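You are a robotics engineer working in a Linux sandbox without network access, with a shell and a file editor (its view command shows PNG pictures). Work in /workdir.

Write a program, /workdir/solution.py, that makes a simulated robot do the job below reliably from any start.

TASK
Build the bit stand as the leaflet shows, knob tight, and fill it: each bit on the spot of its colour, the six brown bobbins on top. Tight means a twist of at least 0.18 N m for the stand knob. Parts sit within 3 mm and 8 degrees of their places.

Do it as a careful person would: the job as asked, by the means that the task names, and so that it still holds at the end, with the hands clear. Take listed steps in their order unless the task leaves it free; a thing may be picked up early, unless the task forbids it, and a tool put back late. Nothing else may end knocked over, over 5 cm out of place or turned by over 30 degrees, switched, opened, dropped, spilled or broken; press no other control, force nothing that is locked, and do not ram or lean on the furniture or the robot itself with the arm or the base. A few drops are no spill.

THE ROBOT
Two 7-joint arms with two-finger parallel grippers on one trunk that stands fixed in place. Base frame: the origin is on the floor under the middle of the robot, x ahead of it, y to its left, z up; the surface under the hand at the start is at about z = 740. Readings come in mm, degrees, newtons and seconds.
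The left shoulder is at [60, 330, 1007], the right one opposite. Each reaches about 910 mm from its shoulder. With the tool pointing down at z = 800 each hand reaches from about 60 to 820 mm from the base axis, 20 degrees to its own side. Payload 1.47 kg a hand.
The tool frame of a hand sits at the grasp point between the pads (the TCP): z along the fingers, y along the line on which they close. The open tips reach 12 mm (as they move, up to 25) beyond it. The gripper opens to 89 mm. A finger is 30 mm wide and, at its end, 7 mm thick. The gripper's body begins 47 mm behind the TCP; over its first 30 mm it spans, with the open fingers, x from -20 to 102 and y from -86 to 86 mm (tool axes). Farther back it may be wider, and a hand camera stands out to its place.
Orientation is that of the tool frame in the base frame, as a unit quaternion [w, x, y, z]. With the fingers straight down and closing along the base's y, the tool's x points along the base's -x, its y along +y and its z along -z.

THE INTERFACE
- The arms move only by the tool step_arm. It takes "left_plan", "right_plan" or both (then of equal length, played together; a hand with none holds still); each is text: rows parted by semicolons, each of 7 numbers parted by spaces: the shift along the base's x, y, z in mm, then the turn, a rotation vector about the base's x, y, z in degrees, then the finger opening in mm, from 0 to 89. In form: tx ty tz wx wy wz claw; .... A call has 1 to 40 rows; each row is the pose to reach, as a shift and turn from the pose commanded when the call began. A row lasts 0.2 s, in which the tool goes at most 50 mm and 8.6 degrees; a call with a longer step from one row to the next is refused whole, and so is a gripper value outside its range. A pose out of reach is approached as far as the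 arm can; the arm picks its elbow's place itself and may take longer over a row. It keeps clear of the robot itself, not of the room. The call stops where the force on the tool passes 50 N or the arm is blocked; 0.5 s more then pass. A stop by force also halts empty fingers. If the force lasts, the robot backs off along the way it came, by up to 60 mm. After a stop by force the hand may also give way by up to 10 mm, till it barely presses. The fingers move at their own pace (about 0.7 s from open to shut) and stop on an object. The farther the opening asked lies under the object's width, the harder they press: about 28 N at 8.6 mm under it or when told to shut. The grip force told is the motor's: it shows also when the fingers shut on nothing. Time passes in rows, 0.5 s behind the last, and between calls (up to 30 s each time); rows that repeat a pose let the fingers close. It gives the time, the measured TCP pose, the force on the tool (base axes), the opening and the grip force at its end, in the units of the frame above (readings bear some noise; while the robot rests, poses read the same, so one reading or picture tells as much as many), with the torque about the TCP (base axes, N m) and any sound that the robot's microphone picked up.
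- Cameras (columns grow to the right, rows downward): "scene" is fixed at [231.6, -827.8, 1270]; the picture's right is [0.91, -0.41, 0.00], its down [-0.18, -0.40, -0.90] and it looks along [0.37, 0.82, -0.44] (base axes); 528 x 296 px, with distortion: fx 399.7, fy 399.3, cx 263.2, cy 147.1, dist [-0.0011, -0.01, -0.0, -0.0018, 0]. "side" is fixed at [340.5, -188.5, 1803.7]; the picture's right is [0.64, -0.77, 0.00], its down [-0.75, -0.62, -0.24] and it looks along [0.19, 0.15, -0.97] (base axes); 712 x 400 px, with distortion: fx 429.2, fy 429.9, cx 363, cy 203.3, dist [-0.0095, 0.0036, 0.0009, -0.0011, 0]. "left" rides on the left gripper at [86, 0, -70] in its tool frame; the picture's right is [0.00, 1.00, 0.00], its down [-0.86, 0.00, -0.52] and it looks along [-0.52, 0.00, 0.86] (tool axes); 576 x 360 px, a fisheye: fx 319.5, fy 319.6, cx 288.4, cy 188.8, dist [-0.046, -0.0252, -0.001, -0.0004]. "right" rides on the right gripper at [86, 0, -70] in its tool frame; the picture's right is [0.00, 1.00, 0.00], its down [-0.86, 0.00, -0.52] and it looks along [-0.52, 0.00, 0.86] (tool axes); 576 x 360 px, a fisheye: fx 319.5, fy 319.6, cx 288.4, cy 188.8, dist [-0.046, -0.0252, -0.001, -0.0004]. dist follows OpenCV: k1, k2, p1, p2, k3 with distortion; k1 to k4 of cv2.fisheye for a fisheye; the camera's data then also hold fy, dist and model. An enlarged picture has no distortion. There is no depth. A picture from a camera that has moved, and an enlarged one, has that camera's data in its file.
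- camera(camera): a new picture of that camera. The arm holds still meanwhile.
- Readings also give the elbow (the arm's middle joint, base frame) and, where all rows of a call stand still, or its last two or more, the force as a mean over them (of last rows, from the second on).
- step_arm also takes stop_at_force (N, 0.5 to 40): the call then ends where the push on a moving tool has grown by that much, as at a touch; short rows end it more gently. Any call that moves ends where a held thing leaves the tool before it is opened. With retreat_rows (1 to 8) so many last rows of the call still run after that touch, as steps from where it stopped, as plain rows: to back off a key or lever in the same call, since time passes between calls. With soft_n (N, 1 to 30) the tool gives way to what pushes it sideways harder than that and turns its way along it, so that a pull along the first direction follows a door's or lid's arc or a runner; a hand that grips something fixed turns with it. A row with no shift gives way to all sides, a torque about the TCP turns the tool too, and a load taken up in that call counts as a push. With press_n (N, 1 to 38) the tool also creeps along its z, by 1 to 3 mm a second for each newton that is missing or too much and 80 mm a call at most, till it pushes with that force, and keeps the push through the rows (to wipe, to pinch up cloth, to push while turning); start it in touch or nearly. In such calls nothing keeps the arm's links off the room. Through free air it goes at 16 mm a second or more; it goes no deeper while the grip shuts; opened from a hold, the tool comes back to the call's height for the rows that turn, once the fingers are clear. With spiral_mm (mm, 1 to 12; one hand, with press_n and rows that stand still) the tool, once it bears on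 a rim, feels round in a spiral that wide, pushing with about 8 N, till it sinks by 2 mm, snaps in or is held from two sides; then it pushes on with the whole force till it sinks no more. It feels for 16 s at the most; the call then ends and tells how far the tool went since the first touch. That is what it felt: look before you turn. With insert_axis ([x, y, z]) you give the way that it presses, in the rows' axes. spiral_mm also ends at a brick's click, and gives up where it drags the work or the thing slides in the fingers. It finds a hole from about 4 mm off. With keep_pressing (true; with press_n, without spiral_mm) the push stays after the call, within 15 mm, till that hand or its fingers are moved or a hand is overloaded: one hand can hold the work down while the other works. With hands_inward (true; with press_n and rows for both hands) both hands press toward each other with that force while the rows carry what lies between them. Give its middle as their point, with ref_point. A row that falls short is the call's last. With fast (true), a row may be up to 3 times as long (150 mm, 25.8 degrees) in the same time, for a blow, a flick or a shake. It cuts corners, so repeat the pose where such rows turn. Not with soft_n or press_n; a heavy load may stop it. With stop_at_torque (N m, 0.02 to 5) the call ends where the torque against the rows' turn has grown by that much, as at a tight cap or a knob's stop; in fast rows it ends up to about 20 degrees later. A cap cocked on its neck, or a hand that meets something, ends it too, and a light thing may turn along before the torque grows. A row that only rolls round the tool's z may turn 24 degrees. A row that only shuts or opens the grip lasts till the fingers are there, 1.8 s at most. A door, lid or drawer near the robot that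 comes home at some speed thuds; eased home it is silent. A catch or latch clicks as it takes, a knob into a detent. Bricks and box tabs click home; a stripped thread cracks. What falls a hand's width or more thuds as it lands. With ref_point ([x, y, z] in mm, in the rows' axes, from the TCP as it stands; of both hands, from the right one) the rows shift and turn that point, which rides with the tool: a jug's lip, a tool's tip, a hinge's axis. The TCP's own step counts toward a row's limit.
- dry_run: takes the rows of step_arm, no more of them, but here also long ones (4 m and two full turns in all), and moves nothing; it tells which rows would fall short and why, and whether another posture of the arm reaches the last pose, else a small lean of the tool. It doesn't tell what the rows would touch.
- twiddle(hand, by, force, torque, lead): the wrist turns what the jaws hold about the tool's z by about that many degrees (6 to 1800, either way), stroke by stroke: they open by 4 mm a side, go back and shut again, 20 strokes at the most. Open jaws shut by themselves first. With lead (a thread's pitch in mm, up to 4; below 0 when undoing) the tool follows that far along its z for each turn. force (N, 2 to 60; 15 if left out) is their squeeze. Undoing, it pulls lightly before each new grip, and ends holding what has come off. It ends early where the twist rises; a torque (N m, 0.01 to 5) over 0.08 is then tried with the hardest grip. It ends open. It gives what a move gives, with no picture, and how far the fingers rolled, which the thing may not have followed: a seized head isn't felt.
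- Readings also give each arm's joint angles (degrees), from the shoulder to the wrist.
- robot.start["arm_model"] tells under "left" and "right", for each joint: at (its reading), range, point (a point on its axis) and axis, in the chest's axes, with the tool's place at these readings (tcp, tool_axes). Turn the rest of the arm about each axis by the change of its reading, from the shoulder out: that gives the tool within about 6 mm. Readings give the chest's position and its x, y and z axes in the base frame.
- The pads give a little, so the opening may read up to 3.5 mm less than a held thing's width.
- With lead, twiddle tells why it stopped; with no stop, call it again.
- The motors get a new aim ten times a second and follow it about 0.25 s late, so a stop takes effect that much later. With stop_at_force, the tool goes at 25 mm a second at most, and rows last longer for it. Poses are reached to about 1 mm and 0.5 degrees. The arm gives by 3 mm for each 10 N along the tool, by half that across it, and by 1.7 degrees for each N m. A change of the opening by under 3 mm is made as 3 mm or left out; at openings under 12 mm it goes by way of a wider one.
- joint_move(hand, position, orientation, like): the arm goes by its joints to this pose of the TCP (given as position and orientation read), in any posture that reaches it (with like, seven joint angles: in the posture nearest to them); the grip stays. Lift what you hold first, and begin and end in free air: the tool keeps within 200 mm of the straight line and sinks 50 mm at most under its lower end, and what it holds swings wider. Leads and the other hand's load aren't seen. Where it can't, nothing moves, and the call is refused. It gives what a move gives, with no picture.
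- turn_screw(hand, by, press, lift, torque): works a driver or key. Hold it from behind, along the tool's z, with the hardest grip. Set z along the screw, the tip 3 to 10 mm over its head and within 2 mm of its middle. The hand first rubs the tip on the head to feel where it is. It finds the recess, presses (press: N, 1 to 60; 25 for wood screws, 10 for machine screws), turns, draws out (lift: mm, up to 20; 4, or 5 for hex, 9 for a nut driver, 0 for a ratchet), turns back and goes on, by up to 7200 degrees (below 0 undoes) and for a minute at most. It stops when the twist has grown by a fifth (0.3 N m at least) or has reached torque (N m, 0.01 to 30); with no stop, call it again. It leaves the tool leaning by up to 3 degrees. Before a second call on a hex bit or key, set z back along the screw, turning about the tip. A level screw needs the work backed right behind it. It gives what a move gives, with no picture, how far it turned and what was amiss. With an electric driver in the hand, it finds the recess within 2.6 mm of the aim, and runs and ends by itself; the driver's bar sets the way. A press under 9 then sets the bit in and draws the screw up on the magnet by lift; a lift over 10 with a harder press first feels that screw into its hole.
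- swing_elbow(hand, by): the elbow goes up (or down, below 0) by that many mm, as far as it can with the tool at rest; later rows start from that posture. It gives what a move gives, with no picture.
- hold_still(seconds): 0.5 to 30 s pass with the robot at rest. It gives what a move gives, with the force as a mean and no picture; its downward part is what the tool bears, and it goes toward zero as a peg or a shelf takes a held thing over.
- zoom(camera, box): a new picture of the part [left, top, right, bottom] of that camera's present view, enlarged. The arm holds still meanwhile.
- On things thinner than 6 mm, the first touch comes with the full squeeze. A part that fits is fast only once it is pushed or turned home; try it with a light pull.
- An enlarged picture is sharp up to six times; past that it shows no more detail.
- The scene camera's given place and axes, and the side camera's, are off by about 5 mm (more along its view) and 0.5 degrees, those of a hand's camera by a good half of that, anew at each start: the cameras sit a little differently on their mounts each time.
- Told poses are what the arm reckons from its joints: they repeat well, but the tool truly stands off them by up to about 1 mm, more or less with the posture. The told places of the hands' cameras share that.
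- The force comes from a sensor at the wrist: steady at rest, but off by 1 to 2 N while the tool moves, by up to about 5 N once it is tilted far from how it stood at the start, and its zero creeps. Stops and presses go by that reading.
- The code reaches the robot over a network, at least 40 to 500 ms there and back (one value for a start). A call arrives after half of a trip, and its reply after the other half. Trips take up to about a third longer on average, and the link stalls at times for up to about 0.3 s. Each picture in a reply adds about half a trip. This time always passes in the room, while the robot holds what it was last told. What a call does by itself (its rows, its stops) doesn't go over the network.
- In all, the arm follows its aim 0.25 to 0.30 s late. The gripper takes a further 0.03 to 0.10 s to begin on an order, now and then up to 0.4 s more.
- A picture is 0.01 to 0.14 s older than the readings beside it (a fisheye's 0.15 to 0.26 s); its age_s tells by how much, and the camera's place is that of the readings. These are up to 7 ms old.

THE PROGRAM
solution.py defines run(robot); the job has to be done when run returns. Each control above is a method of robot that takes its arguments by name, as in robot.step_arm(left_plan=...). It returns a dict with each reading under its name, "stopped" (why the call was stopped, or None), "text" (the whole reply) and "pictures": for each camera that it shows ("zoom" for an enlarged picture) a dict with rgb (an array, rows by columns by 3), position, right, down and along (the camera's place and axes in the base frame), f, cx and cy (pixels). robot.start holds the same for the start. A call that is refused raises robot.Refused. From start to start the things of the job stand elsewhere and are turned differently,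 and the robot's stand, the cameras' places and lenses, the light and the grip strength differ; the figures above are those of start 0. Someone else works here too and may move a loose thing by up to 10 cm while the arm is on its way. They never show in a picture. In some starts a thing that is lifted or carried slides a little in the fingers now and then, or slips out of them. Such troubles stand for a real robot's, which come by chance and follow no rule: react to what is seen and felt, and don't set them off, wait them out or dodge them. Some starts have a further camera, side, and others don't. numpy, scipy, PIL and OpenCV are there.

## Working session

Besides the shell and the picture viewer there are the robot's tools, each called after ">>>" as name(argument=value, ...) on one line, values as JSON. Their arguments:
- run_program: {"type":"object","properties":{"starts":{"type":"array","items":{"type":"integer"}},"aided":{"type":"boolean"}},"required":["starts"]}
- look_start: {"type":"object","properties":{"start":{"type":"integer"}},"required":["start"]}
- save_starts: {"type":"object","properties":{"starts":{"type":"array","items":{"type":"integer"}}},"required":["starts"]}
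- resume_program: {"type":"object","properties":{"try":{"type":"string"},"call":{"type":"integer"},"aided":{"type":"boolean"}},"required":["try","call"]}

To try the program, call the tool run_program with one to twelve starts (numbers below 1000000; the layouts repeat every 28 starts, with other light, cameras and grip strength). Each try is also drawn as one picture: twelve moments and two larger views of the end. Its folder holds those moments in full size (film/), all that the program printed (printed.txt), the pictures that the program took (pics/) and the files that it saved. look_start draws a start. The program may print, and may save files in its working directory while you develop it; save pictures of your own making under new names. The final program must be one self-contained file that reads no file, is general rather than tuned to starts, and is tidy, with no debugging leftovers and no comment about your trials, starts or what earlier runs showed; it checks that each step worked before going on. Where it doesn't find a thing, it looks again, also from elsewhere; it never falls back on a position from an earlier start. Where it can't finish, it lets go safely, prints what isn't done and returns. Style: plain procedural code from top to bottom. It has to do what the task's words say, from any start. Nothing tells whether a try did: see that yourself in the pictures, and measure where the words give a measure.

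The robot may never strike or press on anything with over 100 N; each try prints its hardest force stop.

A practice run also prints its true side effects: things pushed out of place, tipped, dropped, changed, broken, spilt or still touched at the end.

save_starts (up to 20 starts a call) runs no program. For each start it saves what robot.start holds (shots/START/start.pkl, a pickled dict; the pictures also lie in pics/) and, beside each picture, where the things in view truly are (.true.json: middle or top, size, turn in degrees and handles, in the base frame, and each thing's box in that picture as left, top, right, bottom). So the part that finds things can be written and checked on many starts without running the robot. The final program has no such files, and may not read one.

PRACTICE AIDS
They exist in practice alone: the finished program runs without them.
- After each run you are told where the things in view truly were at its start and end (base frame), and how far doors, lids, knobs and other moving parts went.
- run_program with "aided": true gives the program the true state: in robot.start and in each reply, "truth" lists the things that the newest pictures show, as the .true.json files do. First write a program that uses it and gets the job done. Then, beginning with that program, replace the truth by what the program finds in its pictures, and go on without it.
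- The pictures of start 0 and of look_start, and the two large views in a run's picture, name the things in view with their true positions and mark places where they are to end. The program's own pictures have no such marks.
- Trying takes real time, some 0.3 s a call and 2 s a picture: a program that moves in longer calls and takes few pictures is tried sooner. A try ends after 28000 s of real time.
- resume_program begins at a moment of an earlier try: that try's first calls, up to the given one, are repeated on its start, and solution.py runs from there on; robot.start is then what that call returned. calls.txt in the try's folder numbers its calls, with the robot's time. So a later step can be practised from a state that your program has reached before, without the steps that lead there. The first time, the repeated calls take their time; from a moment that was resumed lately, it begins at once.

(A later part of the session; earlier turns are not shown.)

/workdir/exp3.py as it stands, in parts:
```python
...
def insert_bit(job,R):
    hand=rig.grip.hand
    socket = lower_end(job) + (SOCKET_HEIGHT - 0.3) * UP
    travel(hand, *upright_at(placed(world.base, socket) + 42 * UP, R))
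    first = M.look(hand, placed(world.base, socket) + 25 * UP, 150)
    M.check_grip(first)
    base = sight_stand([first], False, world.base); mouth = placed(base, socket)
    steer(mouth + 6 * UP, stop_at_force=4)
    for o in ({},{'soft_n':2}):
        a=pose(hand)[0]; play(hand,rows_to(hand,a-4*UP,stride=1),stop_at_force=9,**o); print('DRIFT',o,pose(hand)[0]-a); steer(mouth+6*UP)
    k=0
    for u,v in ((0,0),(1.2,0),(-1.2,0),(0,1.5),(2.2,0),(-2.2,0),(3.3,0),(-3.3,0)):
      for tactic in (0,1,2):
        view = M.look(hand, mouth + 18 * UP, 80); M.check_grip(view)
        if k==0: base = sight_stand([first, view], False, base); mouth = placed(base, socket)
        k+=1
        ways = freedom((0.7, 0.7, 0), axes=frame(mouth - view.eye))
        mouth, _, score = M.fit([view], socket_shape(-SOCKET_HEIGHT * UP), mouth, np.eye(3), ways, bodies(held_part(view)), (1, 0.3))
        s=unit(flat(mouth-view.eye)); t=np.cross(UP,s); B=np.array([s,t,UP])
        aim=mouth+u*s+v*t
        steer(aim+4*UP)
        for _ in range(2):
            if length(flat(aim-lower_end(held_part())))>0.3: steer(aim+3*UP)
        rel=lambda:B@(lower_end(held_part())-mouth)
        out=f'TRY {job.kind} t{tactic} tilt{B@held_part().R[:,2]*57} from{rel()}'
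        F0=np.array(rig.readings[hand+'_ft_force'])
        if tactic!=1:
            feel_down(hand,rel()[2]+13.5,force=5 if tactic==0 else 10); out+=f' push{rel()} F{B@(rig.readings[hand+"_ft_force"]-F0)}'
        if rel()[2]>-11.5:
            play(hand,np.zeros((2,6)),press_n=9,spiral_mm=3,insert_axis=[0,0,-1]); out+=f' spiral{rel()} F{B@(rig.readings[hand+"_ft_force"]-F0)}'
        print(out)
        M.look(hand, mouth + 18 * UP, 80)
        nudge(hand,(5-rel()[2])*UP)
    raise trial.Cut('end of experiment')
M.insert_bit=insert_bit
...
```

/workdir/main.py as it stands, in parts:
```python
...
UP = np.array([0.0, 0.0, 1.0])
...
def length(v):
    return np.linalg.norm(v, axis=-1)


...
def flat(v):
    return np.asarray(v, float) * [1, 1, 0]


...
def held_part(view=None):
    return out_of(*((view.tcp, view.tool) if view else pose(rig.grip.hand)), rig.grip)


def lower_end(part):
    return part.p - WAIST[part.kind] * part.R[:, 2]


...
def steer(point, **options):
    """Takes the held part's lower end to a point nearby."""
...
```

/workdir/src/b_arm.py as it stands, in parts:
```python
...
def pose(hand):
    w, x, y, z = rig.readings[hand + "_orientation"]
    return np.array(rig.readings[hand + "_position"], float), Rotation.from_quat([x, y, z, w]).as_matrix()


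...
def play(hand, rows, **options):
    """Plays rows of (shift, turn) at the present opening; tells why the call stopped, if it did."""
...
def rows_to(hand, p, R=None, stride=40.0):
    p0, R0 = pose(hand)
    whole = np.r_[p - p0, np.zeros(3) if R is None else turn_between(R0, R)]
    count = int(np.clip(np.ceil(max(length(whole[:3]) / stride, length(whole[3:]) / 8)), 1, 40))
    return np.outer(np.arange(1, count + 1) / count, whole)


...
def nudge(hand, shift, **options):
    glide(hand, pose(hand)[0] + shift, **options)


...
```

```bash
cd /workdir; for s in 0 2 3 5 7 9 1 12; do echo "--- $s"; grep -E "^TRY|^DRIFT|^[a-z]+ bit" runs/018_start$s/log.txt | head -28 | python -c "
import sys,re
for l in sys.stdin:
    l=re.sub(r'-?\d+\.\d*',lambda m:'%.1f'%float(m[0]),l.strip()); l=re.sub(r'\s+',' ',l).replace('[ ','[').replace(' ]',']').replace('TRY ','')
    l=re.sub(r'^\w+ (t\d) tilt\[(\S+ \S+) \S+\]',r'\1 (\2)',l); l=re.sub(r'from\[(\S+ \S+) \S+\]',r'[\1]',l)
    print(l[:130])
"; done
```

```text
--- 0
DRIFT {} [0.3 0.1 -4.3]
DRIFT {'soft_n': 2} [0.1 0.1 -4.4]
t0 (0.3 -0.5) [0.0 0.2] push[-1.0 0.3 -2.0] F[-1.1 0.1 0.4] spiral[-0.3 0.2 -12.6] F[-0.7 0.3 1.4]
t1 (0.8 -0.2) [0.0 0.1] spiral[-1.6 -4.4 -14.2] F[3.2 -1.6 8.7]
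t2 (0.1 0.3) [-0.1 0.1] push[-0.5 -0.6 -13.8] F[0.2 -0.5 0.0]
t0 (-0.0 -0.2) [1.5 -0.0] push[1.3 0.4 -12.2] F[-0.5 -0.1 3.0]
t1 (-0.3 -0.2) [1.6 0.1] spiral[2.1 -1.6 -13.9] F[-0.1 4.2 5.9]
t2 (-0.5 -0.1) [1.4 -0.3] push[1.1 0.6 0.6] F[0.8 -0.4 0.8] spiral[-0.6 1.7 -13.8] F[0.5 -0.6 0.2]
t0 (-0.4 0.1) [-1.3 0.7] push[-0.8 1.9 -12.0] F[1.6 2.7 1.9]
t1 (-0.3 0.2) [-1.0 -0.1] spiral[-2.5 1.1 -12.9] F[0.3 -6.2 9.0]
white bit: the left hand did not get where it was sent
white bit: the base is not in sight
DRIFT {} [0.0 0.2 -3.7]
DRIFT {'soft_n': 2} [0.2 -0.1 -4.1]
t0 (-0.2 -0.0) [-0.2 0.4] push[-0.9 0.0 -1.7] F[0.1 0.1 0.0] spiral[-0.8 0.6 -12.8] F[0.5 -0.3 0.9]
t1 (0.1 -0.3) [-0.1 0.2] spiral[-1.2 0.8 -12.7] F[0.0 -0.5 1.2]
t2 (-0.0 0.1) [0.5 -0.2] push[0.3 -0.2 -0.7] F[-0.2 0.5 0.5] spiral[-0.5 1.1 -12.3] F[0.9 -1.1 0.9]
t0 (0.3 0.3) [1.3 0.1] push[1.6 -0.5 0.2] F[-0.1 0.4 0.1] spiral[-3.8 -0.3 -11.9] F[0.6 0.2 1.2]
t1 (-0.2 0.3) [1.2 -0.2] spiral[-1.8 1.4 -13.1] F[-0.8 -0.7 1.3]
t2 (-0.2 0.1) [1.0 -0.0] push[1.4 -0.4 -0.3] F[0.2 -0.1 -0.1] spiral[0.1 1.0 -12.8] F[0.3 -0.2 1.6]
t0 (0.1 0.3) [-1.1 -0.7] push[-1.0 0.2 -1.9] F[-0.1 0.5 0.5] spiral[-1.6 0.1 -12.7] F[0.5 0.0 0.8]
t1 (-1.1 0.3) [-0.7 -1.1] spiral[-1.8 0.6 -12.4] F[0.2 0.6 1.4]
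t2 (-0.0 0.0) [-1.2 0.5] push[-1.2 0.1 -12.7] F[-0.7 0.3 1.9]
t0 (0.0 -0.1) [0.5 2.1] push[0.3 1.5 0.7] F[0.3 -0.2 0.4] spiral[-1.7 0.9 -12.4] F[0.5 -0.8 1.1]
t1 (-0.9 0.7) [0.2 1.5] spiral[-4.3 -1.0 -10.1] F[0.3 -0.5 0.1]
t2 (0.4 -1.4) [0.2 1.8] push[1.9 1.8 -12.7] F[2.8 0.7 1.7]
t0 (-0.2 0.1) [2.2 0.2] push[2.1 0.0 -12.2] F[-0.6 0.7 2.6]
t1 (-0.1 0.3) [2.3 -0.1] spiral[1.3 -0.8 -15.2] F[4.2 -2.5 5.8]
--- 2
DRIFT {} [-0.1 0.2 -4.8]
DRIFT {'soft_n': 2} [-0.2 0.2 -4.1]
t0 (0.1 -0.0) [-0.5 -0.7] push[-1.0 -0.3 -0.7] F[-0.3 -0.2 0.2] spiral[-0.2 0.0 -13.3] F[-0.1 -0.3 1.0]
t1 (0.5 -0.8) [0.0 -0.3] spiral[-0.1 0.2 -12.8] F[-0.3 -0.0 1.1]
t2 (0.1 -0.1) [-0.2 0.1] push[-0.7 0.2 -13.1] F[-0.4 0.1 1.1]
t0 (0.5 0.0) [1.2 -0.6] push[0.3 -0.3 -1.8] F[-1.4 0.1 0.4] spiral[2.0 0.3 -13.4] F[-0.1 -0.0 1.6]
t1 (0.6 0.7) [2.2 0.1] spiral[2.1 0.2 -16.3] F[0.2 2.2 7.4]
t2 (0.2 -0.1) [1.9 0.4] push[1.4 -0.2 -11.3] F[1.2 -1.9 3.4] spiral[0.4 -0.0 -15.1] F[0.6 -2.1 8.9]
t0 (-0.6 0.2) [-2.2 0.0] push[-2.0 -0.2 -0.3] F[0.0 0.0 0.4] spiral[-3.1 2.1 -12.2] F[0.2 -0.5 0.9]
t1 (-0.3 -0.1) [-0.3 0.3] spiral[-0.8 -1.4 -14.9] F[-0.1 0.2 2.1]
t2 (0.0 -0.0) [-1.7 -0.2] push[-0.8 -0.2 -13.5] F[1.8 0.7 1.1]
t0 (-0.1 0.1) [0.5 2.1] push[0.2 1.5 -6.5] F[0.1 -0.1 0.0] spiral[-0.9 1.6 -15.3] F[-1.7 -6.9 6.4]
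grey bit: the part slipped out of the fingers
grey bit: the hand met something beside the grey part
--- 3
DRIFT {} [0.1 -0.1 -4.6]
DRIFT {'soft_n': 2} [0.4 -0.2 -4.5]
t0 (0.2 -0.0) [0.5 -0.4] push[0.2 0.1 -1.4] F[-0.2 0.3 0.2] spiral[0.5 -0.1 -12.9] F[0.1 0.2 1.1]
t1 (-0.1 -0.1) [-0.5 -0.4] spiral[-0.1 0.2 -12.7] F[0.2 0.4 1.1]
t2 (1.4 0.0) [-0.4 0.7] push[-1.2 0.2 -12.1] F[-1.4 -0.2 0.9]
t0 (0.0 -0.2) [1.1 0.1] push[0.9 0.1 -2.0] F[-0.4 0.1 -0.1] spiral[1.3 -0.2 -13.4] F[-0.2 0.2 0.3]
t1 (1.2 -0.7) [2.0 0.2] spiral[1.1 0.2 -13.0] F[-0.1 -0.4 0.1]
t2 (0.2 -0.1) [1.3 -0.2] push[1.6 -1.1 -11.8] F[0.8 -2.8 3.9]
t0 (0.8 0.6) [-0.4 0.7] push[0.1 0.3 -13.2] F[2.5 0.1 1.8]
t1 (-0.2 0.3) [-1.4 -0.3] spiral[0.6 -0.1 -15.4] F[-2.4 1.1 7.5]
t2 (1.2 0.7) [-1.2 -0.1] push[-1.3 -0.1 -13.0] F[-0.5 0.5 0.6]
t0 (-0.2 0.1) [1.1 1.1] push[0.1 0.4 -1.5] F[0.1 -0.3 0.2] spiral[-0.1 0.6 -13.4] F[-0.4 -1.3 1.1]
t1 (0.1 0.2) [0.1 1.4] spiral[-0.8 0.9 -13.3] F[-0.9 -0.8 1.6]
t2 (0.9 0.8) [0.2 1.7] push[-0.7 0.4 -12.1] F[-2.0 -0.6 2.7]
t0 (-0.2 -0.1) [2.2 -0.3] push[2.4 -0.7 0.1] F[0.3 -0.1 0.2] spiral[5.9 -1.8 -4.6] F[0.1 0.6 9.3]
grey bit: the right hand did not get where it was sent
grey bit: the grey bit cannot be fitted as it is held
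DRIFT {} [-0.4 0.2 -3.4]
DRIFT {'soft_n': 2} [-0.3 0.3 -3.8]
t0 (-0.1 0.2) [0.9 0.7] push[0.8 0.5 -1.9] F[-0.6 -0.0 0.4] spiral[1.6 -0.3 -13.3] F[-0.2 -0.2 0.8]
t1 (1.2 0.6) [-0.2 -0.2] spiral[1.9 -2.3 -15.3] F[-3.7 2.7 9.8]
t2 (0.2 -0.2) [-0.2 0.1] push[-0.6 -0.7 -12.1] F[1.2 -1.7 3.8]
t0 (-0.1 0.2) [0.9 -0.0] push[0.6 -0.0 0.8] F[-0.6 0.1 0.5] spiral[5.6 7.8 -13.8] F[-0.2 0.1 0.8]
t1 (0.1 -0.2) [1.8 1.3] spiral[4.3 9.4 -10.9] F[-0.1 0.5 1.9]
t2 (-0.3 0.5) [0.7 0.9] push[1.6 0.0 0.3] F[0.1 0.5 -0.2] spiral[2.3 0.4 -14.6] F[-2.4 0.5 7.7]
t0 (-0.2 -0.3) [-0.9 1.2] push[-0.6 -1.3 -0.3] F[-0.6 -1.0 2.8] spiral[1.0 -1.4 -13.6] F[-4.0 -2.5 10.6]
t1 (-0.0 -0.5) [-1.4 0.1] spiral[-3.5 -0.7 -12.9] F[-0.8 -1.4 8.9]
t2 (0.1 0.1) [-1.5 -0.2] push[-2.3 -1.5 -10.4] F[0.8 -1.7 7.0] spiral[-2.7 -1.4 -11.1] F[-0.4 -1.6 5.6]
--- 5
DRIFT {} [0.2 0.1 -3.3]
DRIFT {'soft_n': 2} [0.2 0.0 -3.4]
t0 (0.3 0.1) [0.1 0.0] push[-0.1 -0.2 -13.5] F[-0.2 0.2 0.5]
t1 (0.4 0.1) [-0.6 -0.2] spiral[-0.8 -1.1 -14.2] F[-2.0 -1.3 6.9]
t2 (0.4 0.5) [0.0 0.3] push[0.8 0.2 -4.2] F[0.2 -0.7 -0.5] spiral[0.8 -1.0 -14.7] F[-1.2 -0.8 8.3]
t0 (-0.2 0.6) [1.9 -0.8] push[0.5 -0.9 -1.7] F[0.2 -0.6 0.1] spiral[2.3 -2.4 -14.0] F[-0.5 -0.1 0.9]
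t1 (-0.6 0.7) [2.5 -0.1] spiral[2.3 -1.5 -14.8] F[-0.2 1.8 7.6]
t2 (0.2 0.2) [1.3 0.4] push[1.6 0.8 -1.0] F[-0.1 -0.1 1.1] spiral[1.9 2.8 -14.1] F[-0.2 0.2 1.3]
t0 (-0.5 0.2) [-1.2 -0.0] push[-1.0 -0.3 -1.3] F[-0.2 -0.5 0.7] spiral[3.4 -4.4 -14.6] F[0.7 -0.4 1.5]
t1 (0.9 -0.2) [-0.6 -0.5] spiral[1.5 -2.9 -13.9] F[0.5 0.5 0.6]
t2 (-0.5 -0.6) [-1.2 -0.2] push[0.2 0.2 -2.7] F[0.2 -0.7 1.6] spiral[-4.3 -4.2 -15.1] F[1.3 -3.3 8.8]
t0 (-0.2 -0.6) [0.3 1.3] push[-0.5 0.9 -0.2] F[-0.1 0.0 0.1] spiral[-1.4 0.6 -8.8] F[-2.8 0.8 0.5]
t1 (1.2 -0.8) [1.1 0.4] spiral[0.8 -2.1 -13.9] F[-4.4 5.8 6.3]
t2 (1.3 -0.3) [1.0 -3.0] push[1.1 -2.8 -1.2] F[0.1 0.2 1.4] spiral[-1.8 -7.3 -16.1] F[-0.2 0.1 0.9]
t0 (0.1 -0.2) [2.0 -0.0] push[1.0 -0.0 -11.8] F[-1.8 1.3 2.5]
t1 (-0.0 -0.4) [2.5 -0.8] spiral[1.6 -2.9 -19.1] F[1.3 2.9 5.3]
t2 (-0.2 0.2) [2.7 -0.4] push[1.9 -0.2 -14.2] F[-0.2 -0.2 -0.1]
t0 (1.5 -0.4) [0.1 -3.8] push[-0.8 -4.7 -14.3] F[-0.1 0.0 0.0]
black bit: the left hand did not get where it was sent
DRIFT {} [0.1 0.0 -4.0]
DRIFT {'soft_n': 2} [0.1 0.0 -3.3]
t0 (-0.1 0.1) [-0.9 -0.0] push[-1.0 0.6 -13.6] F[0.0 -0.1 0.0]
t1 (0.1 0.0) [0.0 0.0] spiral[-3.0 1.6 -19.5] F[-0.2 0.4 1.8]
black bit: the black part has turned in the fingers
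black bit: the base is not in sight
DRIFT {} [0.4 -0.2 -3.9]
DRIFT {'soft_n': 2} [-0.3 -0.2 -3.9]
t0 (-1.2 0.0) [0.6 0.6] push[0.1 0.5 -3.0] F[0.0 0.1 -0.2] spiral[0.5 -1.2 -13.9] F[1.2 -3.5 8.0]
--- 7
DRIFT {} [1.3 0.3 -4.3]
DRIFT {'soft_n': 2} [-0.1 -0.3 -4.2]
t0 (-0.4 0.1) [-0.2 -0.1] push[0.0 -0.1 -1.5] F[0.0 0.4 0.1] spiral[1.9 -0.4 -19.2] F[-0.6 -0.3 7.7]
blue bit: the blue part has turned in the fingers
blue bit: the blue part has turned in the fingers
DRIFT {} [0.1 0.0 -3.5]
DRIFT {'soft_n': 2} [-0.3 -0.3 -4.8]
t0 (-0.0 0.1) [-0.4 0.4] push[-0.0 0.0 -9.4] F[0.7 -0.3 0.5] spiral[-0.2 1.5 -16.2] F[-0.7 -8.2 7.6]
blue bit: the part slipped out of the fingers
blue bit: the part slipped out of the fingers
blue bit: the stand is not where it was
DRIFT {} [-0.4 0.2 -3.5]
DRIFT {'soft_n': 2} [0.0 0.2 -4.3]
t0 (-0.5 0.2) [-0.1 -0.2] push[-0.6 -0.2 -12.3] F[-0.9 0.2 3.1]
t1 (0.2 0.3) [-0.8 0.3] spiral[1.7 0.2 -18.4] F[-1.7 -1.4 7.2]
t2 (0.2 0.1) [-0.2 0.1] push[0.2 0.3 -12.3] F[0.0 -0.4 1.2]
t0 (-0.2 0.0) [1.1 -1.1] push[1.0 -0.7 0.1] F[-0.2 -0.1 0.0] spiral[1.4 -0.6 -18.5] F[0.4 2.2 6.8]
t1 (0.2 0.4) [0.8 -0.4] spiral[1.7 -3.8 -19.1] F[-0.5 0.3 0.9]
t2 (0.1 -0.1) [1.3 -0.1] push[1.6 -0.0 -13.6] F[-0.2 -0.1 0.2]
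t0 (0.0 0.2) [-1.2 -0.2] push[-1.3 -0.4 -13.3] F[-0.2 -0.3 0.3]
blue bit: the blue part has turned in the fingers
blue bit: the base is not in sight
--- 9
DRIFT {} [0.2 -0.5 -3.5]
DRIFT {'soft_n': 2} [0.2 -0.3 -3.7]
t0 (0.0 -0.2) [-0.5 -0.4] push[-0.5 -0.3 -2.5] F[-0.3 0.1 0.0] spiral[-5.3 -0.8 -12.9] F[1.0 -4.6 9.7]
t1 (0.1 -0.1) [-0.1 -0.3] spiral[2.1 -0.5 -12.5] F[1.3 2.2 6.2]
t2 (0.4 0.3) [-0.5 -0.3] push[-0.0 -1.0 -12.9] F[-0.2 -0.2 0.9]
t0 (0.3 0.3) [1.0 0.1] push[1.7 -0.5 -12.9] F[-0.7 0.3 1.5]
t1 (0.3 0.3) [1.0 -0.0] spiral[4.6 -0.7 -13.5] F[1.5 2.5 6.4]
t2 (0.8 0.2) [1.2 -0.2] push[0.8 -0.9 -13.5] F[-0.1 -0.0 0.1]
t0 (0.8 0.1) [-1.4 -0.2] push[-1.7 -0.1 -12.9] F[-0.1 0.3 0.1]
t1 (0.7 0.3) [-0.9 -0.5] spiral[-2.8 -3.2 -13.1] F[2.9 2.1 6.6]
t2 (0.0 -0.1) [-1.1 -0.7] push[-1.6 -0.4 -12.8] F[-0.4 -0.6 1.3]
t0 (0.1 -0.0) [0.8 1.0] push[0.5 1.0 -12.5] F[-1.2 0.5 3.1]
t1 (0.2 -0.1) [0.3 1.0] spiral[3.1 1.1 -12.7] F[1.8 2.8 6.6]
t2 (0.6 -0.0) [0.2 1.9] push[0.1 1.4 -12.9] F[-0.7 0.6 2.4]
t0 (0.6 -0.0) [2.0 -0.6] push[1.6 -0.6 -12.9] F[-0.2 0.2 0.5]
t1 (0.5 -0.0) [2.0 -0.4] spiral[1.1 -3.8 -12.6] F[3.1 0.1 5.8]
t2 (0.6 0.0) [3.1 0.8] push[3.2 0.6 -11.7] F[-0.6 0.8 3.1]
t0 (0.7 -0.1) [-2.1 0.1] push[-2.0 0.5 -11.7] F[0.2 -0.2 0.4]
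t1 (0.6 0.0) [-2.2 -0.0] spiral[-3.6 -3.5 -11.9] F[2.4 0.3 6.7]
t2 (0.1 0.3) [-2.1 0.2] push[-1.7 -0.4 -11.7] F[-1.2 0.7 4.6]
t0 (0.1 0.5) [2.8 -0.1] push[2.7 0.2 -11.8] F[0.2 -0.0 0.3]
t1 (0.1 0.3) [3.5 -0.1] spiral[2.2 -3.3 -11.7] F[3.6 1.0 6.8]
t2 (0.7 -0.0) [3.2 -0.3] push[3.3 -0.3 -11.8] F[-1.5 0.8 3.5]
t0 (0.7 0.0) [-2.9 -0.3] push[-2.8 -0.2 -12.0] F[-0.6 0.8 2.7]
t1 (0.6 -0.1) [-3.9 0.3] spiral[0.7 6.8 -11.8] F[-2.0 1.6 10.0]
t2 (1.0 0.0) [-3.5 0.1] push[-3.4 -0.0 -12.9] F[0.1 0.3 -0.2]
--- 1
DRIFT {} [-0.1 0.1 -4.0]
DRIFT {'soft_n': 2} [0.1 0.2 -4.8]
t0 (0.1 0.5) [-0.3 0.3] push[-0.1 -0.0 -12.9] F[0.0 -0.1 1.2]
t1 (-0.1 0.1) [0.1 -0.1] spiral[-1.8 1.2 -19.2] F[-0.1 0.4 7.4]
t2 (0.3 -0.2) [0.2 0.0] push[0.6 0.1 -13.3] F[1.1 1.8 1.5]
t0 (-0.7 0.6) [1.2 0.2] push[1.2 1.2 -9.0] F[-0.6 0.3 2.1] spiral[4.8 -0.6 -15.3] F[-0.3 -0.0 1.5]
t1 (-0.0 -0.1) [1.3 -0.1] spiral[4.4 0.6 -7.1] F[-0.0 0.6 -0.1]
t2 (-0.0 -0.0) [0.7 -0.2] push[0.4 -0.1 -1.3] F[0.2 0.2 0.1] spiral[-0.8 -2.3 -14.6] F[-2.0 0.9 7.5]
t0 (-0.1 -0.3) [-0.2 0.6] push[-0.7 0.3 -10.8] F[-0.6 0.3 1.7] spiral[1.2 -3.5 -15.9] F[-0.4 0.4 5.9]
blue bit: the blue part is not in the fingers
blue bit: the stand is not where it was
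DRIFT {} [-0.1 -0.1 -3.5]
DRIFT {'soft_n': 2} [-0.6 -0.7 -3.2]
t0 (0.8 -0.8) [0.5 0.3] push[0.2 0.6 -1.7] F[0.2 0.0 0.5] spiral[0.4 0.5 -18.7] F[1.5 -1.3 8.1]
t1 (-0.3 -0.2) [-1.1 -0.4] spiral[-0.5 -0.6 -18.7] F[-0.8 -4.3 7.6]
blue bit: the blue part has turned in the fingers
blue bit: the stand is not where it was
--- 12
DRIFT {} [0.1 -0.4 -3.6]
DRIFT {'soft_n': 2} [0.0 0.1 -3.5]
t0 (0.9 -0.1) [0.4 -0.5] push[0.5 -0.5 -0.2] F[0.2 0.0 0.0] spiral[1.4 -0.7 -12.1] F[-0.1 0.0 0.5]
t1 (0.1 0.3) [0.5 0.4] spiral[0.8 -0.0 -12.3] F[-0.4 0.2 0.9]
t2 (0.3 0.0) [-0.0 -0.2] push[0.0 -0.5 -12.2] F[-0.4 0.3 2.5]
t0 (-0.1 0.3) [1.7 0.1] push[1.4 -0.1 0.6] F[-0.2 -0.0 0.5] spiral[5.1 9.7 -13.2] F[-0.1 0.2 0.7]
t1 (0.1 0.2) [1.4 -0.1] spiral[-2.0 -0.5 -13.1] F[0.1 -0.6 1.5]
t2 (-0.1 -0.0) [0.4 -0.0] push[1.3 -0.2 0.3] F[-0.1 0.0 0.1] spiral[0.1 0.0 -12.3] F[0.0 -0.7 0.6]
t0 (0.1 0.0) [-1.2 0.3] push[-1.2 -0.2 -12.6] F[-0.4 0.8 2.8]
t1 (0.1 0.3) [-0.8 0.5] spiral[0.5 -0.2 -12.3] F[0.0 -0.2 0.6]
t2 (-0.2 0.3) [-1.1 -0.2] push[-1.3 -0.2 -11.9] F[-0.2 0.6 2.4]
t0 (0.4 0.1) [0.1 1.4] push[-0.5 1.0 -1.1] F[0.0 -0.2 0.3] spiral[0.7 0.1 -13.9] F[-0.8 3.2 8.7]
t1 (-0.2 -0.2) [-0.2 1.5] spiral[1.8 1.8 -14.8] F[1.1 0.3 0.2]
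green bit: the green part is not in the fingers
green bit: the stand is not where it was
DRIFT {} [0.1 0.1 -3.1]
DRIFT {'soft_n': 2} [0.0 0.1 -4.3]
t0 (-0.2 -0.1) [0.2 0.4] push[0.0 -0.2 -13.2] F[-0.6 0.2 0.3]
t1 (-0.2 -0.0) [0.1 0.1] spiral[3.3 -0.9 -14.4] F[0.2 2.9 7.9]
t2 (-0.2 -0.3) [0.3 -0.1] push[0.3 0.3 -11.7] F[-1.1 0.6 2.6]
t0 (0.2 0.4) [0.1 -0.7] push[0.3 -0.8 1.2] F[-0.1 0.0 0.2] spiral[-3.5 -1.2 -12.4] F[0.1 -0.6 1.5]
t1 (-0.3 0.1) [1.3 -0.1] spiral[-1.6 -1.1 -1.0] F[-0.6 -0.5 7.8]
t2 (-0.1 0.1) [1.1 -0.2] push[1.2 -0.1 1.2] F[0.1 -0.8 0.3] spiral[0.2 0.3 -11.3] F[-1.1 -0.2 1.0]
t0 (0.2 0.1) [-1.2 -0.2] push[-1.6 -0.7 -0.5] F[-0.4 -0.1 0.5] spiral[-0.9 0.1 -11.6] F[-0.2 -0.8 0.5]
t1 (0.9 0.2) [-1.3 -0.2] spiral[-1.2 0.4 -11.9] F[-0.2 -0.2 0.7]
t2 (0.2 0.2) [-1.2 -0.1] push[-1.0 -0.4 -0.2] F[-1.4 0.1 -0.6] spiral[-2.4 -0.1 -11.1] F[-0.2 -1.5 0.3]
t0 (-0.4 0.2) [-0.2 1.4] push[-0.2 1.1 1.4] F[-0.2 -0.6 0.6] spiral[-4.8 -5.1 -1.9] F[-1.6 -0.4 9.0]
green bit: the green part has turned in the fingers
```

```bash
cd /workdir; python - <<'E'
s=open('exp3.py').read()
a=s.index("    for o in ({}"); b=s.index("    k=0")
s=s[:a]+s[b:]
s=s.replace("((0,0),(1.2,0),(-1.2,0),(0,1.5),(2.2,0),(-2.2,0),(3.3,0),(-3.3,0))","((0,0),(1.0,0),(-1.0,0),(0,1.2),(0,-1.2),(1.7,0),(-1.7,0),(0,0))")
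a=s.index("        if tactic!=1:"); b=s.index("    raise trial.Cut")
s=s[:a]+'''        for n in range(3):
            a=pose(hand)[0]
            play(hand,rows_to(hand,a-(rel()[2]+8)*UP,stride=(2,0.4,0.4)[tactic]),stop_at_force=(9,9,9)[tactic],soft_n=(2,2,1.2)[tactic]); out+=f' {rel()}'
            if rel()[2]<-4.5: break
        print(out)
        play(hand,rows_to(hand,pose(hand)[0]+(5-rel()[2])*UP,stride=1.5),soft_n=1.5)
        if rel()[2]<3: nudge(hand,(5-rel()[2])*UP)
'''+s[b:]
s=s.replace("        for _ in range(2):\n            if length(flat(aim-lower_end(held_part())))>0.3: steer(aim+3*UP)","        if length(flat(aim-lower_end(held_part())))>0.5: steer(aim+3*UP)")
open('exp3.py','w').write(s)
E
echo '{"real":900,"setbacks":1,"only":{"0":["white"],"2":["grey"],"3":["grey"],"5":["black"],"7":["blue"],"9":["red"],"1":["blue"],"12":["green"]}}' > opt.json; python -c "import solution"; sed -n 10,40p exp3.py
```

```text
    steer(mouth + 6 * UP, stop_at_force=4)
    k=0
    for u,v in ((0,0),(1.0,0),(-1.0,0),(0,1.2),(0,-1.2),(1.7,0),(-1.7,0),(0,0)):
      for tactic in (0,1,2):
        view = M.look(hand, mouth + 18 * UP, 80); M.check_grip(view)
        if k==0: base = sight_stand([first, view], False, base); mouth = placed(base, socket)
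        k+=1
        ways = freedom((0.7, 0.7, 0), axes=frame(mouth - view.eye))
        mouth, _, score = M.fit([view], socket_shape(-SOCKET_HEIGHT * UP), mouth, np.eye(3), ways, bodies(held_part(view)), (1, 0.3))
        s=unit(flat(mouth-view.eye)); t=np.cross(UP,s); B=np.array([s,t,UP])
        aim=mouth+u*s+v*t
        steer(aim+4*UP)
        if length(flat(aim-lower_end(held_part())))>0.5: steer(aim+3*UP)
        rel=lambda:B@(lower_end(held_part())-mouth)
        out=f'TRY {job.kind} t{tactic} tilt{B@held_part().R[:,2]*57} from{rel()}'
        F0=np.array(rig.readings[hand+'_ft_force'])
        for n in range(3):
            a=pose(hand)[0]
            play(hand,rows_to(hand,a-(rel()[2]+8)*UP,stride=(2,0.4,0.4)[tactic]),stop_at_force=(9,9,9)[tactic],soft_n=(2,2,1.2)[tactic]); out+=f' {rel()}'
            if rel()[2]<-4.5: break
        print(out)
        play(hand,rows_to(hand,pose(hand)[0]+(5-rel()[2])*UP,stride=1.5),soft_n=1.5)
        if rel()[2]<3: nudge(hand,(5-rel()[2])*UP)
    raise trial.Cut('end of experiment')
M.insert_bit=insert_bit
run=trial.run
```

>>> run_program(starts=[0,2,3,7,9,12])

```text
start 0: the program ran to its end; ended at 488 s after 264 calls; force stops 0; side effects: bs white is still touched; picture: runs/019_start0/film.png
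truly, at the start (base frame, mm): bit stand base middle [615.0, -40.0, 809.0], turned -90.0 degrees; barrel stone middle [554.0, 76.0, 757.0], turned 167.0 degrees; bullet stone middle [590.0, 103.0, 759.0], turned -130.0 degrees; ball stone middle [751.0, 193.0, 754.0], turned -73.0 degrees; cup stone middle [734.0, -34.0, 755.0], turned -76.0 degrees; saucer stone middle [683.0, 159.0, 760.0], turned -172.0 degrees; felt cone middle [725.0, 283.0, 756.0], turned 85.0 degrees; rubber point middle [758.0, 103.0, 755.0], turned -151.0 degrees; bristle wheel middle [624.0, 259.0, 763.0], turned -147.0 degrees; flap wheel middle [578.0, 304.0, 758.0], turned 150.0 degrees; buffing wheel middle [720.0, 142.0, 760.0], turned 78.0 degrees; turned spacer middle [534.0, -290.0, 764.0], turned -26.0 degrees; upper tier middle [493.0, -209.0, 778.0], turned 89.0 degrees; sanding bobbin middle [621.0, 104.0, 759.0], turned 147.0 degrees; sanding bobbin middle [589.0, -175.0, 755.0], turned 33.0 degrees; sanding bobbin middle [686.0, -279.0, 755.0], turned 21.0 degrees
truly, at the end (base frame, mm): bit stand base middle [619.0, -40.0, 809.0], turned -89.0 degrees; barrel stone middle [552.0, 76.0, 757.0], turned 167.0 degrees; bullet stone middle [589.0, 102.0, 759.0], turned -129.0 degrees; ball stone middle [752.0, 192.0, 754.0], turned -73.0 degrees; cup stone middle [735.0, -35.0, 754.0], turned -76.0 degrees; saucer stone middle [681.0, 158.0, 760.0], turned -172.0 degrees; felt cone middle [685.0, -39.0, 812.0], turned -176.0 degrees; rubber point middle [756.0, 102.0, 755.0], turned -151.0 degrees; bristle wheel middle [622.0, 257.0, 763.0], turned -147.0 degrees; flap wheel middle [576.0, 305.0, 758.0], turned 150.0 degrees; buffing wheel middle [720.0, 139.0, 760.0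], turned 78.0 degrees; turned spacer middle [534.0, -289.0, 764.0], turned -26.0 degrees; upper tier middle [493.0, -208.0, 778.0], turned 89.0 degrees; sanding bobbin middle [620.0, 104.0, 759.0], turned 149.0 degrees; sanding bobbin middle [587.0, -176.0, 755.0], turned 33.0 degrees; sanding bobbin middle [684.0, -280.0, 755.0], turned 21.0 degrees

start 2: the program ran to its end; ended at 520 s after 268 calls; force stops 0; side effects: bs grey is still touched; picture: runs/019_start2/film.png
truly, at the start (base frame, mm): bit stand base middle [620.0, -40.0, 809.0], turned -90.0 degrees; barrel stone middle [689.0, 116.0, 757.0], turned 14.0 degrees; bullet stone middle [745.0, -25.0, 755.0], turned 89.0 degrees; ball stone middle [616.0, 270.0, 758.0], turned -169.0 degrees; cup stone middle [592.0, 95.0, 774.0], turned -90.0 degrees; saucer stone middle [744.0, 98.0, 760.0], turned -87.0 degrees; felt cone middle [750.0, 202.0, 756.0], turned -152.0 degrees; rubber point middle [557.0, 168.0, 755.0], turned -72.0 degrees; bristle wheel middle [710.0, 217.0, 759.0], turned -66.0 degrees; flap wheel middle [585.0, 305.0, 758.0], turned -174.0 degrees; buffing wheel middle [718.0, 149.0, 760.0], turned -88.0 degrees; turned spacer middle [491.0, -310.0, 764.0], turned -163.0 degrees; upper tier middle [520.0, -220.0, 778.0], turned 107.0 degrees; sanding bobbin middle [684.0, -155.0, 755.0], turned -178.0 degrees; sanding bobbin middle [731.0, -163.0, 755.0], turned 168.0 degrees; sanding bobbin middle [741.0, -323.0, 755.0], turned -6.0 degrees
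truly, at the end (base frame, mm): bit stand base middle [622.0, -41.0, 809.0], turned -91.0 degrees; barrel stone middle [689.0, 116.0, 757.0], turned 14.0 degrees; bullet stone middle [745.0, -25.0, 755.0], turned 89.0 degrees; ball stone middle [617.0, 271.0, 758.0], turned -169.0 degrees; cup stone middle [592.0, 95.0, 774.0], turned -90.0 degrees; saucer stone middle [675.0, -80.0, 809.0], turned 147.0 degrees; felt cone middle [751.0, 202.0, 756.0], turned -152.0 degrees; rubber point middle [558.0, 168.0, 755.0], turned -72.0 degrees; bristle wheel middle [710.0, 217.0, 759.0], turned -66.0 degrees; flap wheel middle [586.0, 305.0, 758.0], turned -174.0 degrees; buffing wheel middle [718.0, 149.0, 760.0], turned -88.0 degrees; turned spacer middle [491.0, -310.0, 764.0], turned -163.0 degrees; upper tier middle [520.0, -220.0, 778.0], turned 107.0 degrees; sanding bobbin middle [685.0, -155.0, 755.0], turned -178.0 degrees; sanding bobbin middle [732.0, -163.0, 755.0], turned 168.0 degrees; sanding bobbin middle [742.0, -323.0, 755.0], turned -6.0 degrees

start 3: the program ran to its end; ended at 481 s after 255 calls; force stops 0; side effects: bs grey is still touched; picture: runs/019_start3/film.png
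truly, at the start (base frame, mm): bit stand base middle [620.0, -40.0, 809.0], turned -90.0 degrees; barrel stone middle [669.0, 170.0, 761.0], turned -49.0 degrees; bullet stone middle [747.0, 56.0, 755.0], turned -58.0 degrees; ball stone middle [604.0, 286.0, 756.0], turned 115.0 degrees; cup stone middle [771.0, 157.0, 762.0], turned 86.0 degrees; saucer stone middle [586.0, 146.0, 759.0], turned 103.0 degrees; felt cone middle [680.0, 282.0, 755.0], turned -68.0 degrees; rubber point middle [603.0, 104.0, 759.0], turned -148.0 degrees; bristle wheel middle [718.0, 328.0, 759.0], turned 83.0 degrees; flap wheel middle [639.0, 321.0, 758.0], turned 159.0 degrees; buffing wheel middle [601.0, -185.0, 756.0], turned -159.0 degrees; turned spacer middle [523.0, -277.0, 764.0], turned 116.0 degrees; upper tier middle [451.0, -114.0, 776.0], turned -68.0 degrees; sanding bobbin middle [752.0, 113.0, 755.0], turned 14.0 degrees; sanding bobbin middle [760.0, -206.0, 755.0], turned 57.0 degrees; sanding bobbin middle [675.0, -309.0, 755.0], turned -33.0 degrees
truly, at the end (base frame, mm): bit stand base middle [619.0, -40.0, 809.0], turned -90.0 degrees; barrel stone middle [669.0, 170.0, 761.0], turned -49.0 degrees; bullet stone middle [747.0, 56.0, 755.0], turned -58.0 degrees; ball stone middle [604.0, 288.0, 756.0], turned 115.0 degrees; cup stone middle [771.0, 157.0, 761.0], turned 86.0 degrees; saucer stone middle [672.0, -79.0, 808.0], turned 179.0 degrees; felt cone middle [680.0, 283.0, 755.0], turned -67.0 degrees; rubber point middle [603.0, 104.0, 759.0], turned -148.0 degrees; bristle wheel middle [718.0, 328.0, 759.0], turned 83.0 degrees; flap wheel middle [639.0, 321.0, 758.0], turned 159.0 degrees; buffing wheel middle [601.0, -185.0, 756.0], turned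 -159.0 degrees; turned spacer middle [523.0, -277.0, 764.0], turned 116.0 degrees; upper tier middle [451.0, -114.0, 776.0], turned -68.0 degrees; sanding bobbin middle [752.0, 113.0, 755.0], turned 14.0 degrees; sanding bobbin middle [760.0, -206.0, 755.0], turned 57.0 degrees; sanding bobbin middle [675.0, -309.0, 755.0], turned -33.0 degrees

start 7: the program ran to its end; ended at 224 s after 127 calls; force stops 0; side effects: none; picture: runs/019_start7/film.png
truly, at the start (base frame, mm): bit stand base middle [620.0, -40.0, 809.0], turned -90.0 degrees; barrel stone middle [643.0, 56.0, 757.0], turned 86.0 degrees; bullet stone middle [685.0, 94.0, 755.0], turned -10.0 degrees; ball stone middle [728.0, 318.0, 754.0], turned -40.0 degrees; cup stone middle [573.0, -168.0, 754.0], turned 157.0 degrees; saucer stone middle [557.0, 134.0, 760.0], turned 24.0 degrees; felt cone middle [728.0, 265.0, 756.0], turned -152.0 degrees; rubber point middle [642.0, -151.0, 755.0], turned -89.0 degrees; bristle wheel middle [581.0, 311.0, 759.0], turned 75.0 degrees; flap wheel middle [678.0, 217.0, 758.0], turned 66.0 degrees; buffing wheel middle [738.0, 66.0, 760.0], turned 20.0 degrees; turned spacer middle [503.0, -315.0, 764.0], turned -54.0 degrees; upper tier middle [453.0, -218.0, 776.0], turned 119.0 degrees; sanding bobbin middle [761.0, -168.0, 755.0], turned -135.0 degrees; sanding bobbin middle [731.0, -89.0, 755.0], turned 109.0 degrees; sanding bobbin middle [778.0, -333.0, 761.0], turned -98.0 degrees
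truly, at the end (base frame, mm): bit stand base middle [620.0, -40.0, 809.0], turned -90.0 degrees; barrel stone middle [643.0, 56.0, 757.0], turned 86.0 degrees; bullet stone middle [685.0, 94.0, 755.0], turned -10.0 degrees; ball stone middle [383.0, 245.0, 745.0], turned 14.0 degrees; cup stone middle [573.0, -168.0, 754.0], turned 157.0 degrees; saucer stone middle [557.0, 134.0, 760.0], turned 24.0 degrees; felt cone middle [728.0, 265.0, 756.0], turned -152.0 degrees; rubber point middle [642.0, -151.0, 755.0], turned -89.0 degrees; bristle wheel middle [581.0, 311.0, 759.0], turned 75.0 degrees; flap wheel middle [678.0, 217.0, 758.0], turned 66.0 degrees; buffing wheel middle [738.0, 66.0, 760.0], turned 20.0 degrees; turned spacer middle [503.0, -315.0, 764.0], turned -54.0 degrees; upper tier middle [453.0, -218.0, 776.0], turned 119.0 degrees; sanding bobbin middle [761.0, -168.0, 755.0], turned -135.0 degrees; sanding bobbin middle [731.0, -89.0, 755.0], turned 109.0 degrees; sanding bobbin middle [778.0, -333.0, 761.0], turned -98.0 degrees

start 9: the program ran to its end; ended at 470 s after 258 calls; force stops 0; side effects: bs red is still touched; picture: runs/019_start9/film.png
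truly, at the start (base frame, mm): bit stand base middle [574.0, 10.0, 809.0], turned 7.0 degrees; barrel stone middle [682.0, 234.0, 757.0], turned 121.0 degrees; bullet stone middle [592.0, 231.0, 777.0], turned -90.0 degrees; ball stone middle [740.0, 282.0, 754.0], turned 19.0 degrees; cup stone middle [686.0, 188.0, 754.0], turned 172.0 degrees; saucer stone middle [622.0, 153.0, 764.0], turned 150.0 degrees; felt cone middle [646.0, 384.0, 756.0], turned -36.0 degrees; rubber point middle [765.0, 218.0, 755.0], turned -97.0 degrees; bristle wheel middle [734.0, 240.0, 759.0], turned -95.0 degrees; flap wheel middle [683.0, 359.0, 758.0], turned -126.0 degrees; buffing wheel middle [725.0, 156.0, 760.0], turned -58.0 degrees; turned spacer middle [539.0, -262.0, 764.0], turned -42.0 degrees; upper tier middle [555.0, -160.0, 778.0], turned -90.0 degrees; sanding bobbin middle [764.0, -169.0, 755.0], turned 28.0 degrees; sanding bobbin middle [757.0, -111.0, 755.0], turned 178.0 degrees; sanding bobbin middle [692.0, -308.0, 755.0], turned -75.0 degrees
truly, at the end (base frame, mm): bit stand base middle [572.0, 10.0, 809.0], turned 6.0 degrees; barrel stone middle [682.0, 234.0, 757.0], turned 121.0 degrees; bullet stone middle [592.0, 231.0, 777.0], turned -90.0 degrees; ball stone middle [740.0, 282.0, 754.0], turned 19.0 degrees; cup stone middle [686.0, 188.0, 754.0], turned 172.0 degrees; saucer stone middle [622.0, 153.0, 764.0], turned 150.0 degrees; felt cone middle [646.0, 384.0, 756.0], turned -36.0 degrees; rubber point middle [765.0, 218.0, 755.0], turned -97.0 degrees; bristle wheel middle [734.0, 240.0, 759.0], turned -95.0 degrees; flap wheel middle [511.0, -17.0, 808.0], turned 140.0 degrees; buffing wheel middle [725.0, 156.0, 760.0], turned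 -58.0 degrees; turned spacer middle [539.0, -262.0, 764.0], turned -42.0 degrees; upper tier middle [555.0, -160.0, 778.0], turned -90.0 degrees; sanding bobbin middle [764.0, -169.0, 755.0], turned 28.0 degrees; sanding bobbin middle [757.0, -111.0, 755.0], turned 178.0 degrees; sanding bobbin middle [692.0, -308.0, 755.0], turned -75.0 degrees

start 12: the program ran to its end; ended at 438 s after 229 calls; force stops 0; side effects: bs green is still touched; picture: runs/019_start12/film.png
truly, at the start (base frame, mm): bit stand base middle [620.0, -40.0, 809.0], turned -90.0 degrees; barrel stone middle [603.0, 77.0, 757.0], turned 11.0 degrees; bullet stone middle [717.0, 155.0, 755.0], turned 146.0 degrees; ball stone middle [713.0, 331.0, 754.0], turned 61.0 degrees; cup stone middle [713.0, 121.0, 754.0], turned -6.0 degrees; saucer stone middle [752.0, 90.0, 760.0], turned -44.0 degrees; felt cone middle [700.0, 288.0, 756.0], turned 122.0 degrees; rubber point middle [694.0, 91.0, 755.0], turned 43.0 degrees; bristle wheel middle [616.0, 343.0, 759.0], turned -70.0 degrees; flap wheel middle [592.0, 224.0, 774.0], turned -90.0 degrees; buffing wheel middle [550.0, 108.0, 756.0], turned 140.0 degrees; turned spacer middle [480.0, -294.0, 764.0], turned 81.0 degrees; upper tier middle [534.0, -216.0, 778.0], turned 176.0 degrees; sanding bobbin middle [762.0, -167.0, 755.0], turned -102.0 degrees; sanding bobbin middle [759.0, 36.0, 755.0], turned -63.0 degrees; sanding bobbin middle [697.0, -426.0, 761.0], turned -55.0 degrees
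truly, at the end (base frame, mm): bit stand base middle [619.0, -39.0, 809.0], turned -91.0 degrees; barrel stone middle [603.0, 77.0, 757.0], turned 11.0 degrees; bullet stone middle [717.0, 155.0, 755.0], turned 146.0 degrees; ball stone middle [713.0, 331.0, 754.0], turned 61.0 degrees; cup stone middle [637.0, -103.0, 808.0], turned 122.0 degrees; saucer stone middle [752.0, 91.0, 760.0], turned -42.0 degrees; felt cone middle [700.0, 288.0, 756.0], turned 122.0 degrees; rubber point middle [694.0, 91.0, 755.0], turned 43.0 degrees; bristle wheel middle [616.0, 343.0, 759.0], turned -70.0 degrees; flap wheel middle [592.0, 224.0, 774.0], turned -90.0 degrees; buffing wheel middle [550.0, 108.0, 756.0], turned 140.0 degrees; turned spacer middle [480.0, -294.0, 764.0], turned 81.0 degrees; upper tier middle [534.0, -216.0, 778.0], turned 176.0 degrees; sanding bobbin middle [762.0, -166.0, 755.0], turned -102.0 degrees; sanding bobbin middle [759.0, 36.0, 755.0], turned -63.0 degrees; sanding bobbin middle [697.0, -426.0, 761.0], turned -55.0 degrees
```

```bash
cd /workdir; cat > tmp/tr.sh <<'E'
for d in runs/$1_start*; do echo "--- $d"; grep -E "^TRY|^DRIFT|^[a-z]+ bit" $d/log.txt | head -28 | python -c "
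import sys,re
for l in sys.stdin:
    l=re.sub(r'-?\d+\.\d*',lambda m:'%.1f'%float(m[0]),l.strip()); l=re.sub(r'\s+',' ',l).replace('[ ','[').replace(' ]',']').replace('TRY ','')
    l=re.sub(r'^\w+ (t\d) tilt\[(\S+ \S+) \S+\]',r'\1',l); l=re.sub(r'from\[(\S+ \S+) \S+\]',r'(\1)',l)
    l=re.sub(r'\[\S+ \S+ (\S+)\]',r'\1',l)
    print(l[:130],end=' | ' if l[:2] in('t0','t1') else '\n')
"; done
E
bash tmp/tr.sh 019
```

```text
--- runs/019_start0
t0 (-0.3 -0.1) -2.8 -7.3 | t1 (0.4 -0.0) -4.7 | t2 (0.1 0.3) -6.2
t0 (1.2 -0.4) 0.2 0.2 0.2 | t1 (1.0 -0.3) -4.2 -7.4 | t2 (0.7 0.3) -4.0 -6.9
t0 (-1.6 -0.4) -9.0 | t1 (-1.3 0.0) -6.8 | t2 (-1.6 -0.1) -8.4
t0 (-0.0 1.0) -2.3 -9.2 | t1 (0.1 1.4) -8.3 | t2 (0.2 0.8) -8.2
t0 (0.8 -1.1) -1.1 -1.3 -1.6 | t1 (0.1 -1.4) -4.2 -7.5 | t2 (-0.2 -1.2) -2.5 -8.9
t0 (1.7 0.8) -2.2 -1.9 -2.1 | t1 (1.8 -0.3) -4.4 -7.8 | t2 (1.6 0.3) -3.8 -8.2
t0 (-1.1 1.0) -8.0 | t1 (-1.4 -0.8) -6.6 | t2 (-1.9 0.0) -7.5
t0 (-0.6 -0.0) -1.9 -1.9 -12.7 | t1 (0.3 -0.3) -8.4 | t2 (0.0 0.1) -6.8
--- runs/019_start12
t0 (-0.4 -0.3) -7.7 | t1 (0.7 0.1) -6.0 | t2 (-0.1 0.1) -7.5
t0 (1.0 0.3) -8.3 | t1 (1.1 -0.5) -6.7 | t2 (0.5 -0.8) -5.4
t0 (-0.5 -0.0) -8.1 | t1 (-0.5 0.9) -8.2 | t2 (-0.6 0.8) -8.1
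t0 (-0.4 0.8) -7.2 | t1 (0.1 1.5) -8.2 | t2 (-0.0 1.1) -6.2
t0 (0.1 -1.3) -7.2 | t1 (-0.3 -1.8) -4.5 -7.6 | t2 (-0.5 -1.3) -5.4
t0 (1.4 -0.4) -7.5 | t1 (1.4 -0.4) -6.2 | t2 (1.6 0.2) 0.8 -3.7 -8.3
t0 (-1.2 -0.4) -8.6 | t1 (-1.6 0.4) -8.8 | t2 (-1.8 0.2) -9.0
t0 (0.3 -0.6) -8.5 | t1 (0.3 0.8) -5.6 | t2 (-0.1 0.3) -3.6 -8.9
--- runs/019_start2
t0 (0.2 0.2) -0.1 -0.1 -0.6 | t1 (0.6 -0.3) -0.0 -0.1 -11.1 | t2 (-0.2 -0.2) -0.7 -0.7 -0.8
t0 (1.3 0.0) -7.4 | t1 (0.8 -0.1) 0.1 -0.0 -0.1 | t2 (1.4 0.6) 0.5 0.4 0.7
t0 (-1.0 0.0) 0.4 0.2 0.1 | t1 (-0.3 -0.5) -0.0 -0.2 -0.2 | t2 (-0.8 -0.2) -6.0
t0 (-1.0 0.8) 0.2 0.5 0.2 | t1 (0.8 1.8) 0.6 0.6 0.4 | t2 (0.0 1.2) -2.6 -8.1
t0 (0.3 -1.2) -0.0 -1.0 -13.2 | t1 (-0.5 -1.4) -2.4 -8.3 | t2 (-0.3 -0.7) -3.8 -8.1
t0 (1.5 -0.3) 0.3 0.3 0.3 | t1 (1.8 -0.7) -0.0 -0.1 -0.1 | t2 (2.6 0.4) -0.1 -0.2 -0.2
t0 (-1.2 -0.1) -2.3 -12.7 | t1 (-1.9 -0.1) -8.7 | t2 (-1.8 -0.1) -8.0
t0 (-0.7 0.3) -1.8 -13.0 | t1 (0.1 0.1) -5.7 | t2 (-0.4 -0.4) -5.5
--- runs/019_start3
t0 (-1.2 -0.4) -2.4 -12.9 | t1 (-0.6 0.0) -8.3 | t2 (0.6 0.1) -5.0
t0 (1.1 0.3) -2.3 -3.6 -12.2 | t1 (1.1 -0.3) -5.4 | t2 (0.9 -0.5) -5.3
t0 (-0.9 0.1) -8.8 | t1 (-0.6 -0.1) -7.7 | t2 (-0.8 -0.1) -5.5
t0 (0.2 1.5) -7.2 | t1 (-0.1 0.9) -5.9 | t2 (0.4 0.9) -6.4
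t0 (-1.1 -1.2) -2.0 -2.4 -7.9 | t1 (-0.2 -1.1) -6.2 | t2 (-0.3 -1.6) -6.3
t0 (2.3 0.2) -1.8 -8.9 | t1 (1.1 0.4) -2.0 -10.7 | t2 (1.8 0.4) -3.8 -7.8
t0 (-1.8 0.5) -7.2 | t1 (-2.6 -0.2) -8.6 | t2 (-1.1 0.1) -8.7
t0 (0.0 0.4) -7.2 | t1 (0.1 0.5) -7.9 | t2 (-0.1 0.4) -7.2
--- runs/019_start7
blue bit: the blue part has turned in the fingers
blue bit: the base is not in sight
--- runs/019_start9
t0 (-0.3 -0.3) -8.1 | t1 (-0.4 0.5) -8.3 | t2 (0.7 -0.9) -4.7
t0 (0.6 0.1) -2.1 -2.2 -2.8 | t1 (1.0 0.4) -6.0 | t2 (1.0 -0.0) -3.8 -7.7
t0 (-0.9 -0.3) -8.2 | t1 (-0.9 -0.0) -7.6 | t2 (-1.2 -0.4) -7.6
t0 (-0.6 1.5) -7.6 | t1 (0.3 1.0) -6.6 | t2 (-0.8 1.8) -3.6 -8.0
t0 (-0.1 -1.8) -2.6 -6.9 | t1 (-0.0 -1.4) -6.3 | t2 (-0.7 -2.4) -3.7 -8.2
t0 (2.5 -0.2) 0.2 0.3 0.3 | t1 (1.2 0.2) -3.9 -8.4 | t2 (1.8 0.3) -5.6
t0 (-1.5 -0.3) -7.9 | t1 (-2.4 0.5) -7.4 | t2 (-1.6 0.2) -6.6
t0 (-0.2 -0.1) -2.2 -8.1 | t1 (0.5 -0.3) -6.0 | t2 (-0.7 0.0) -7.0
```

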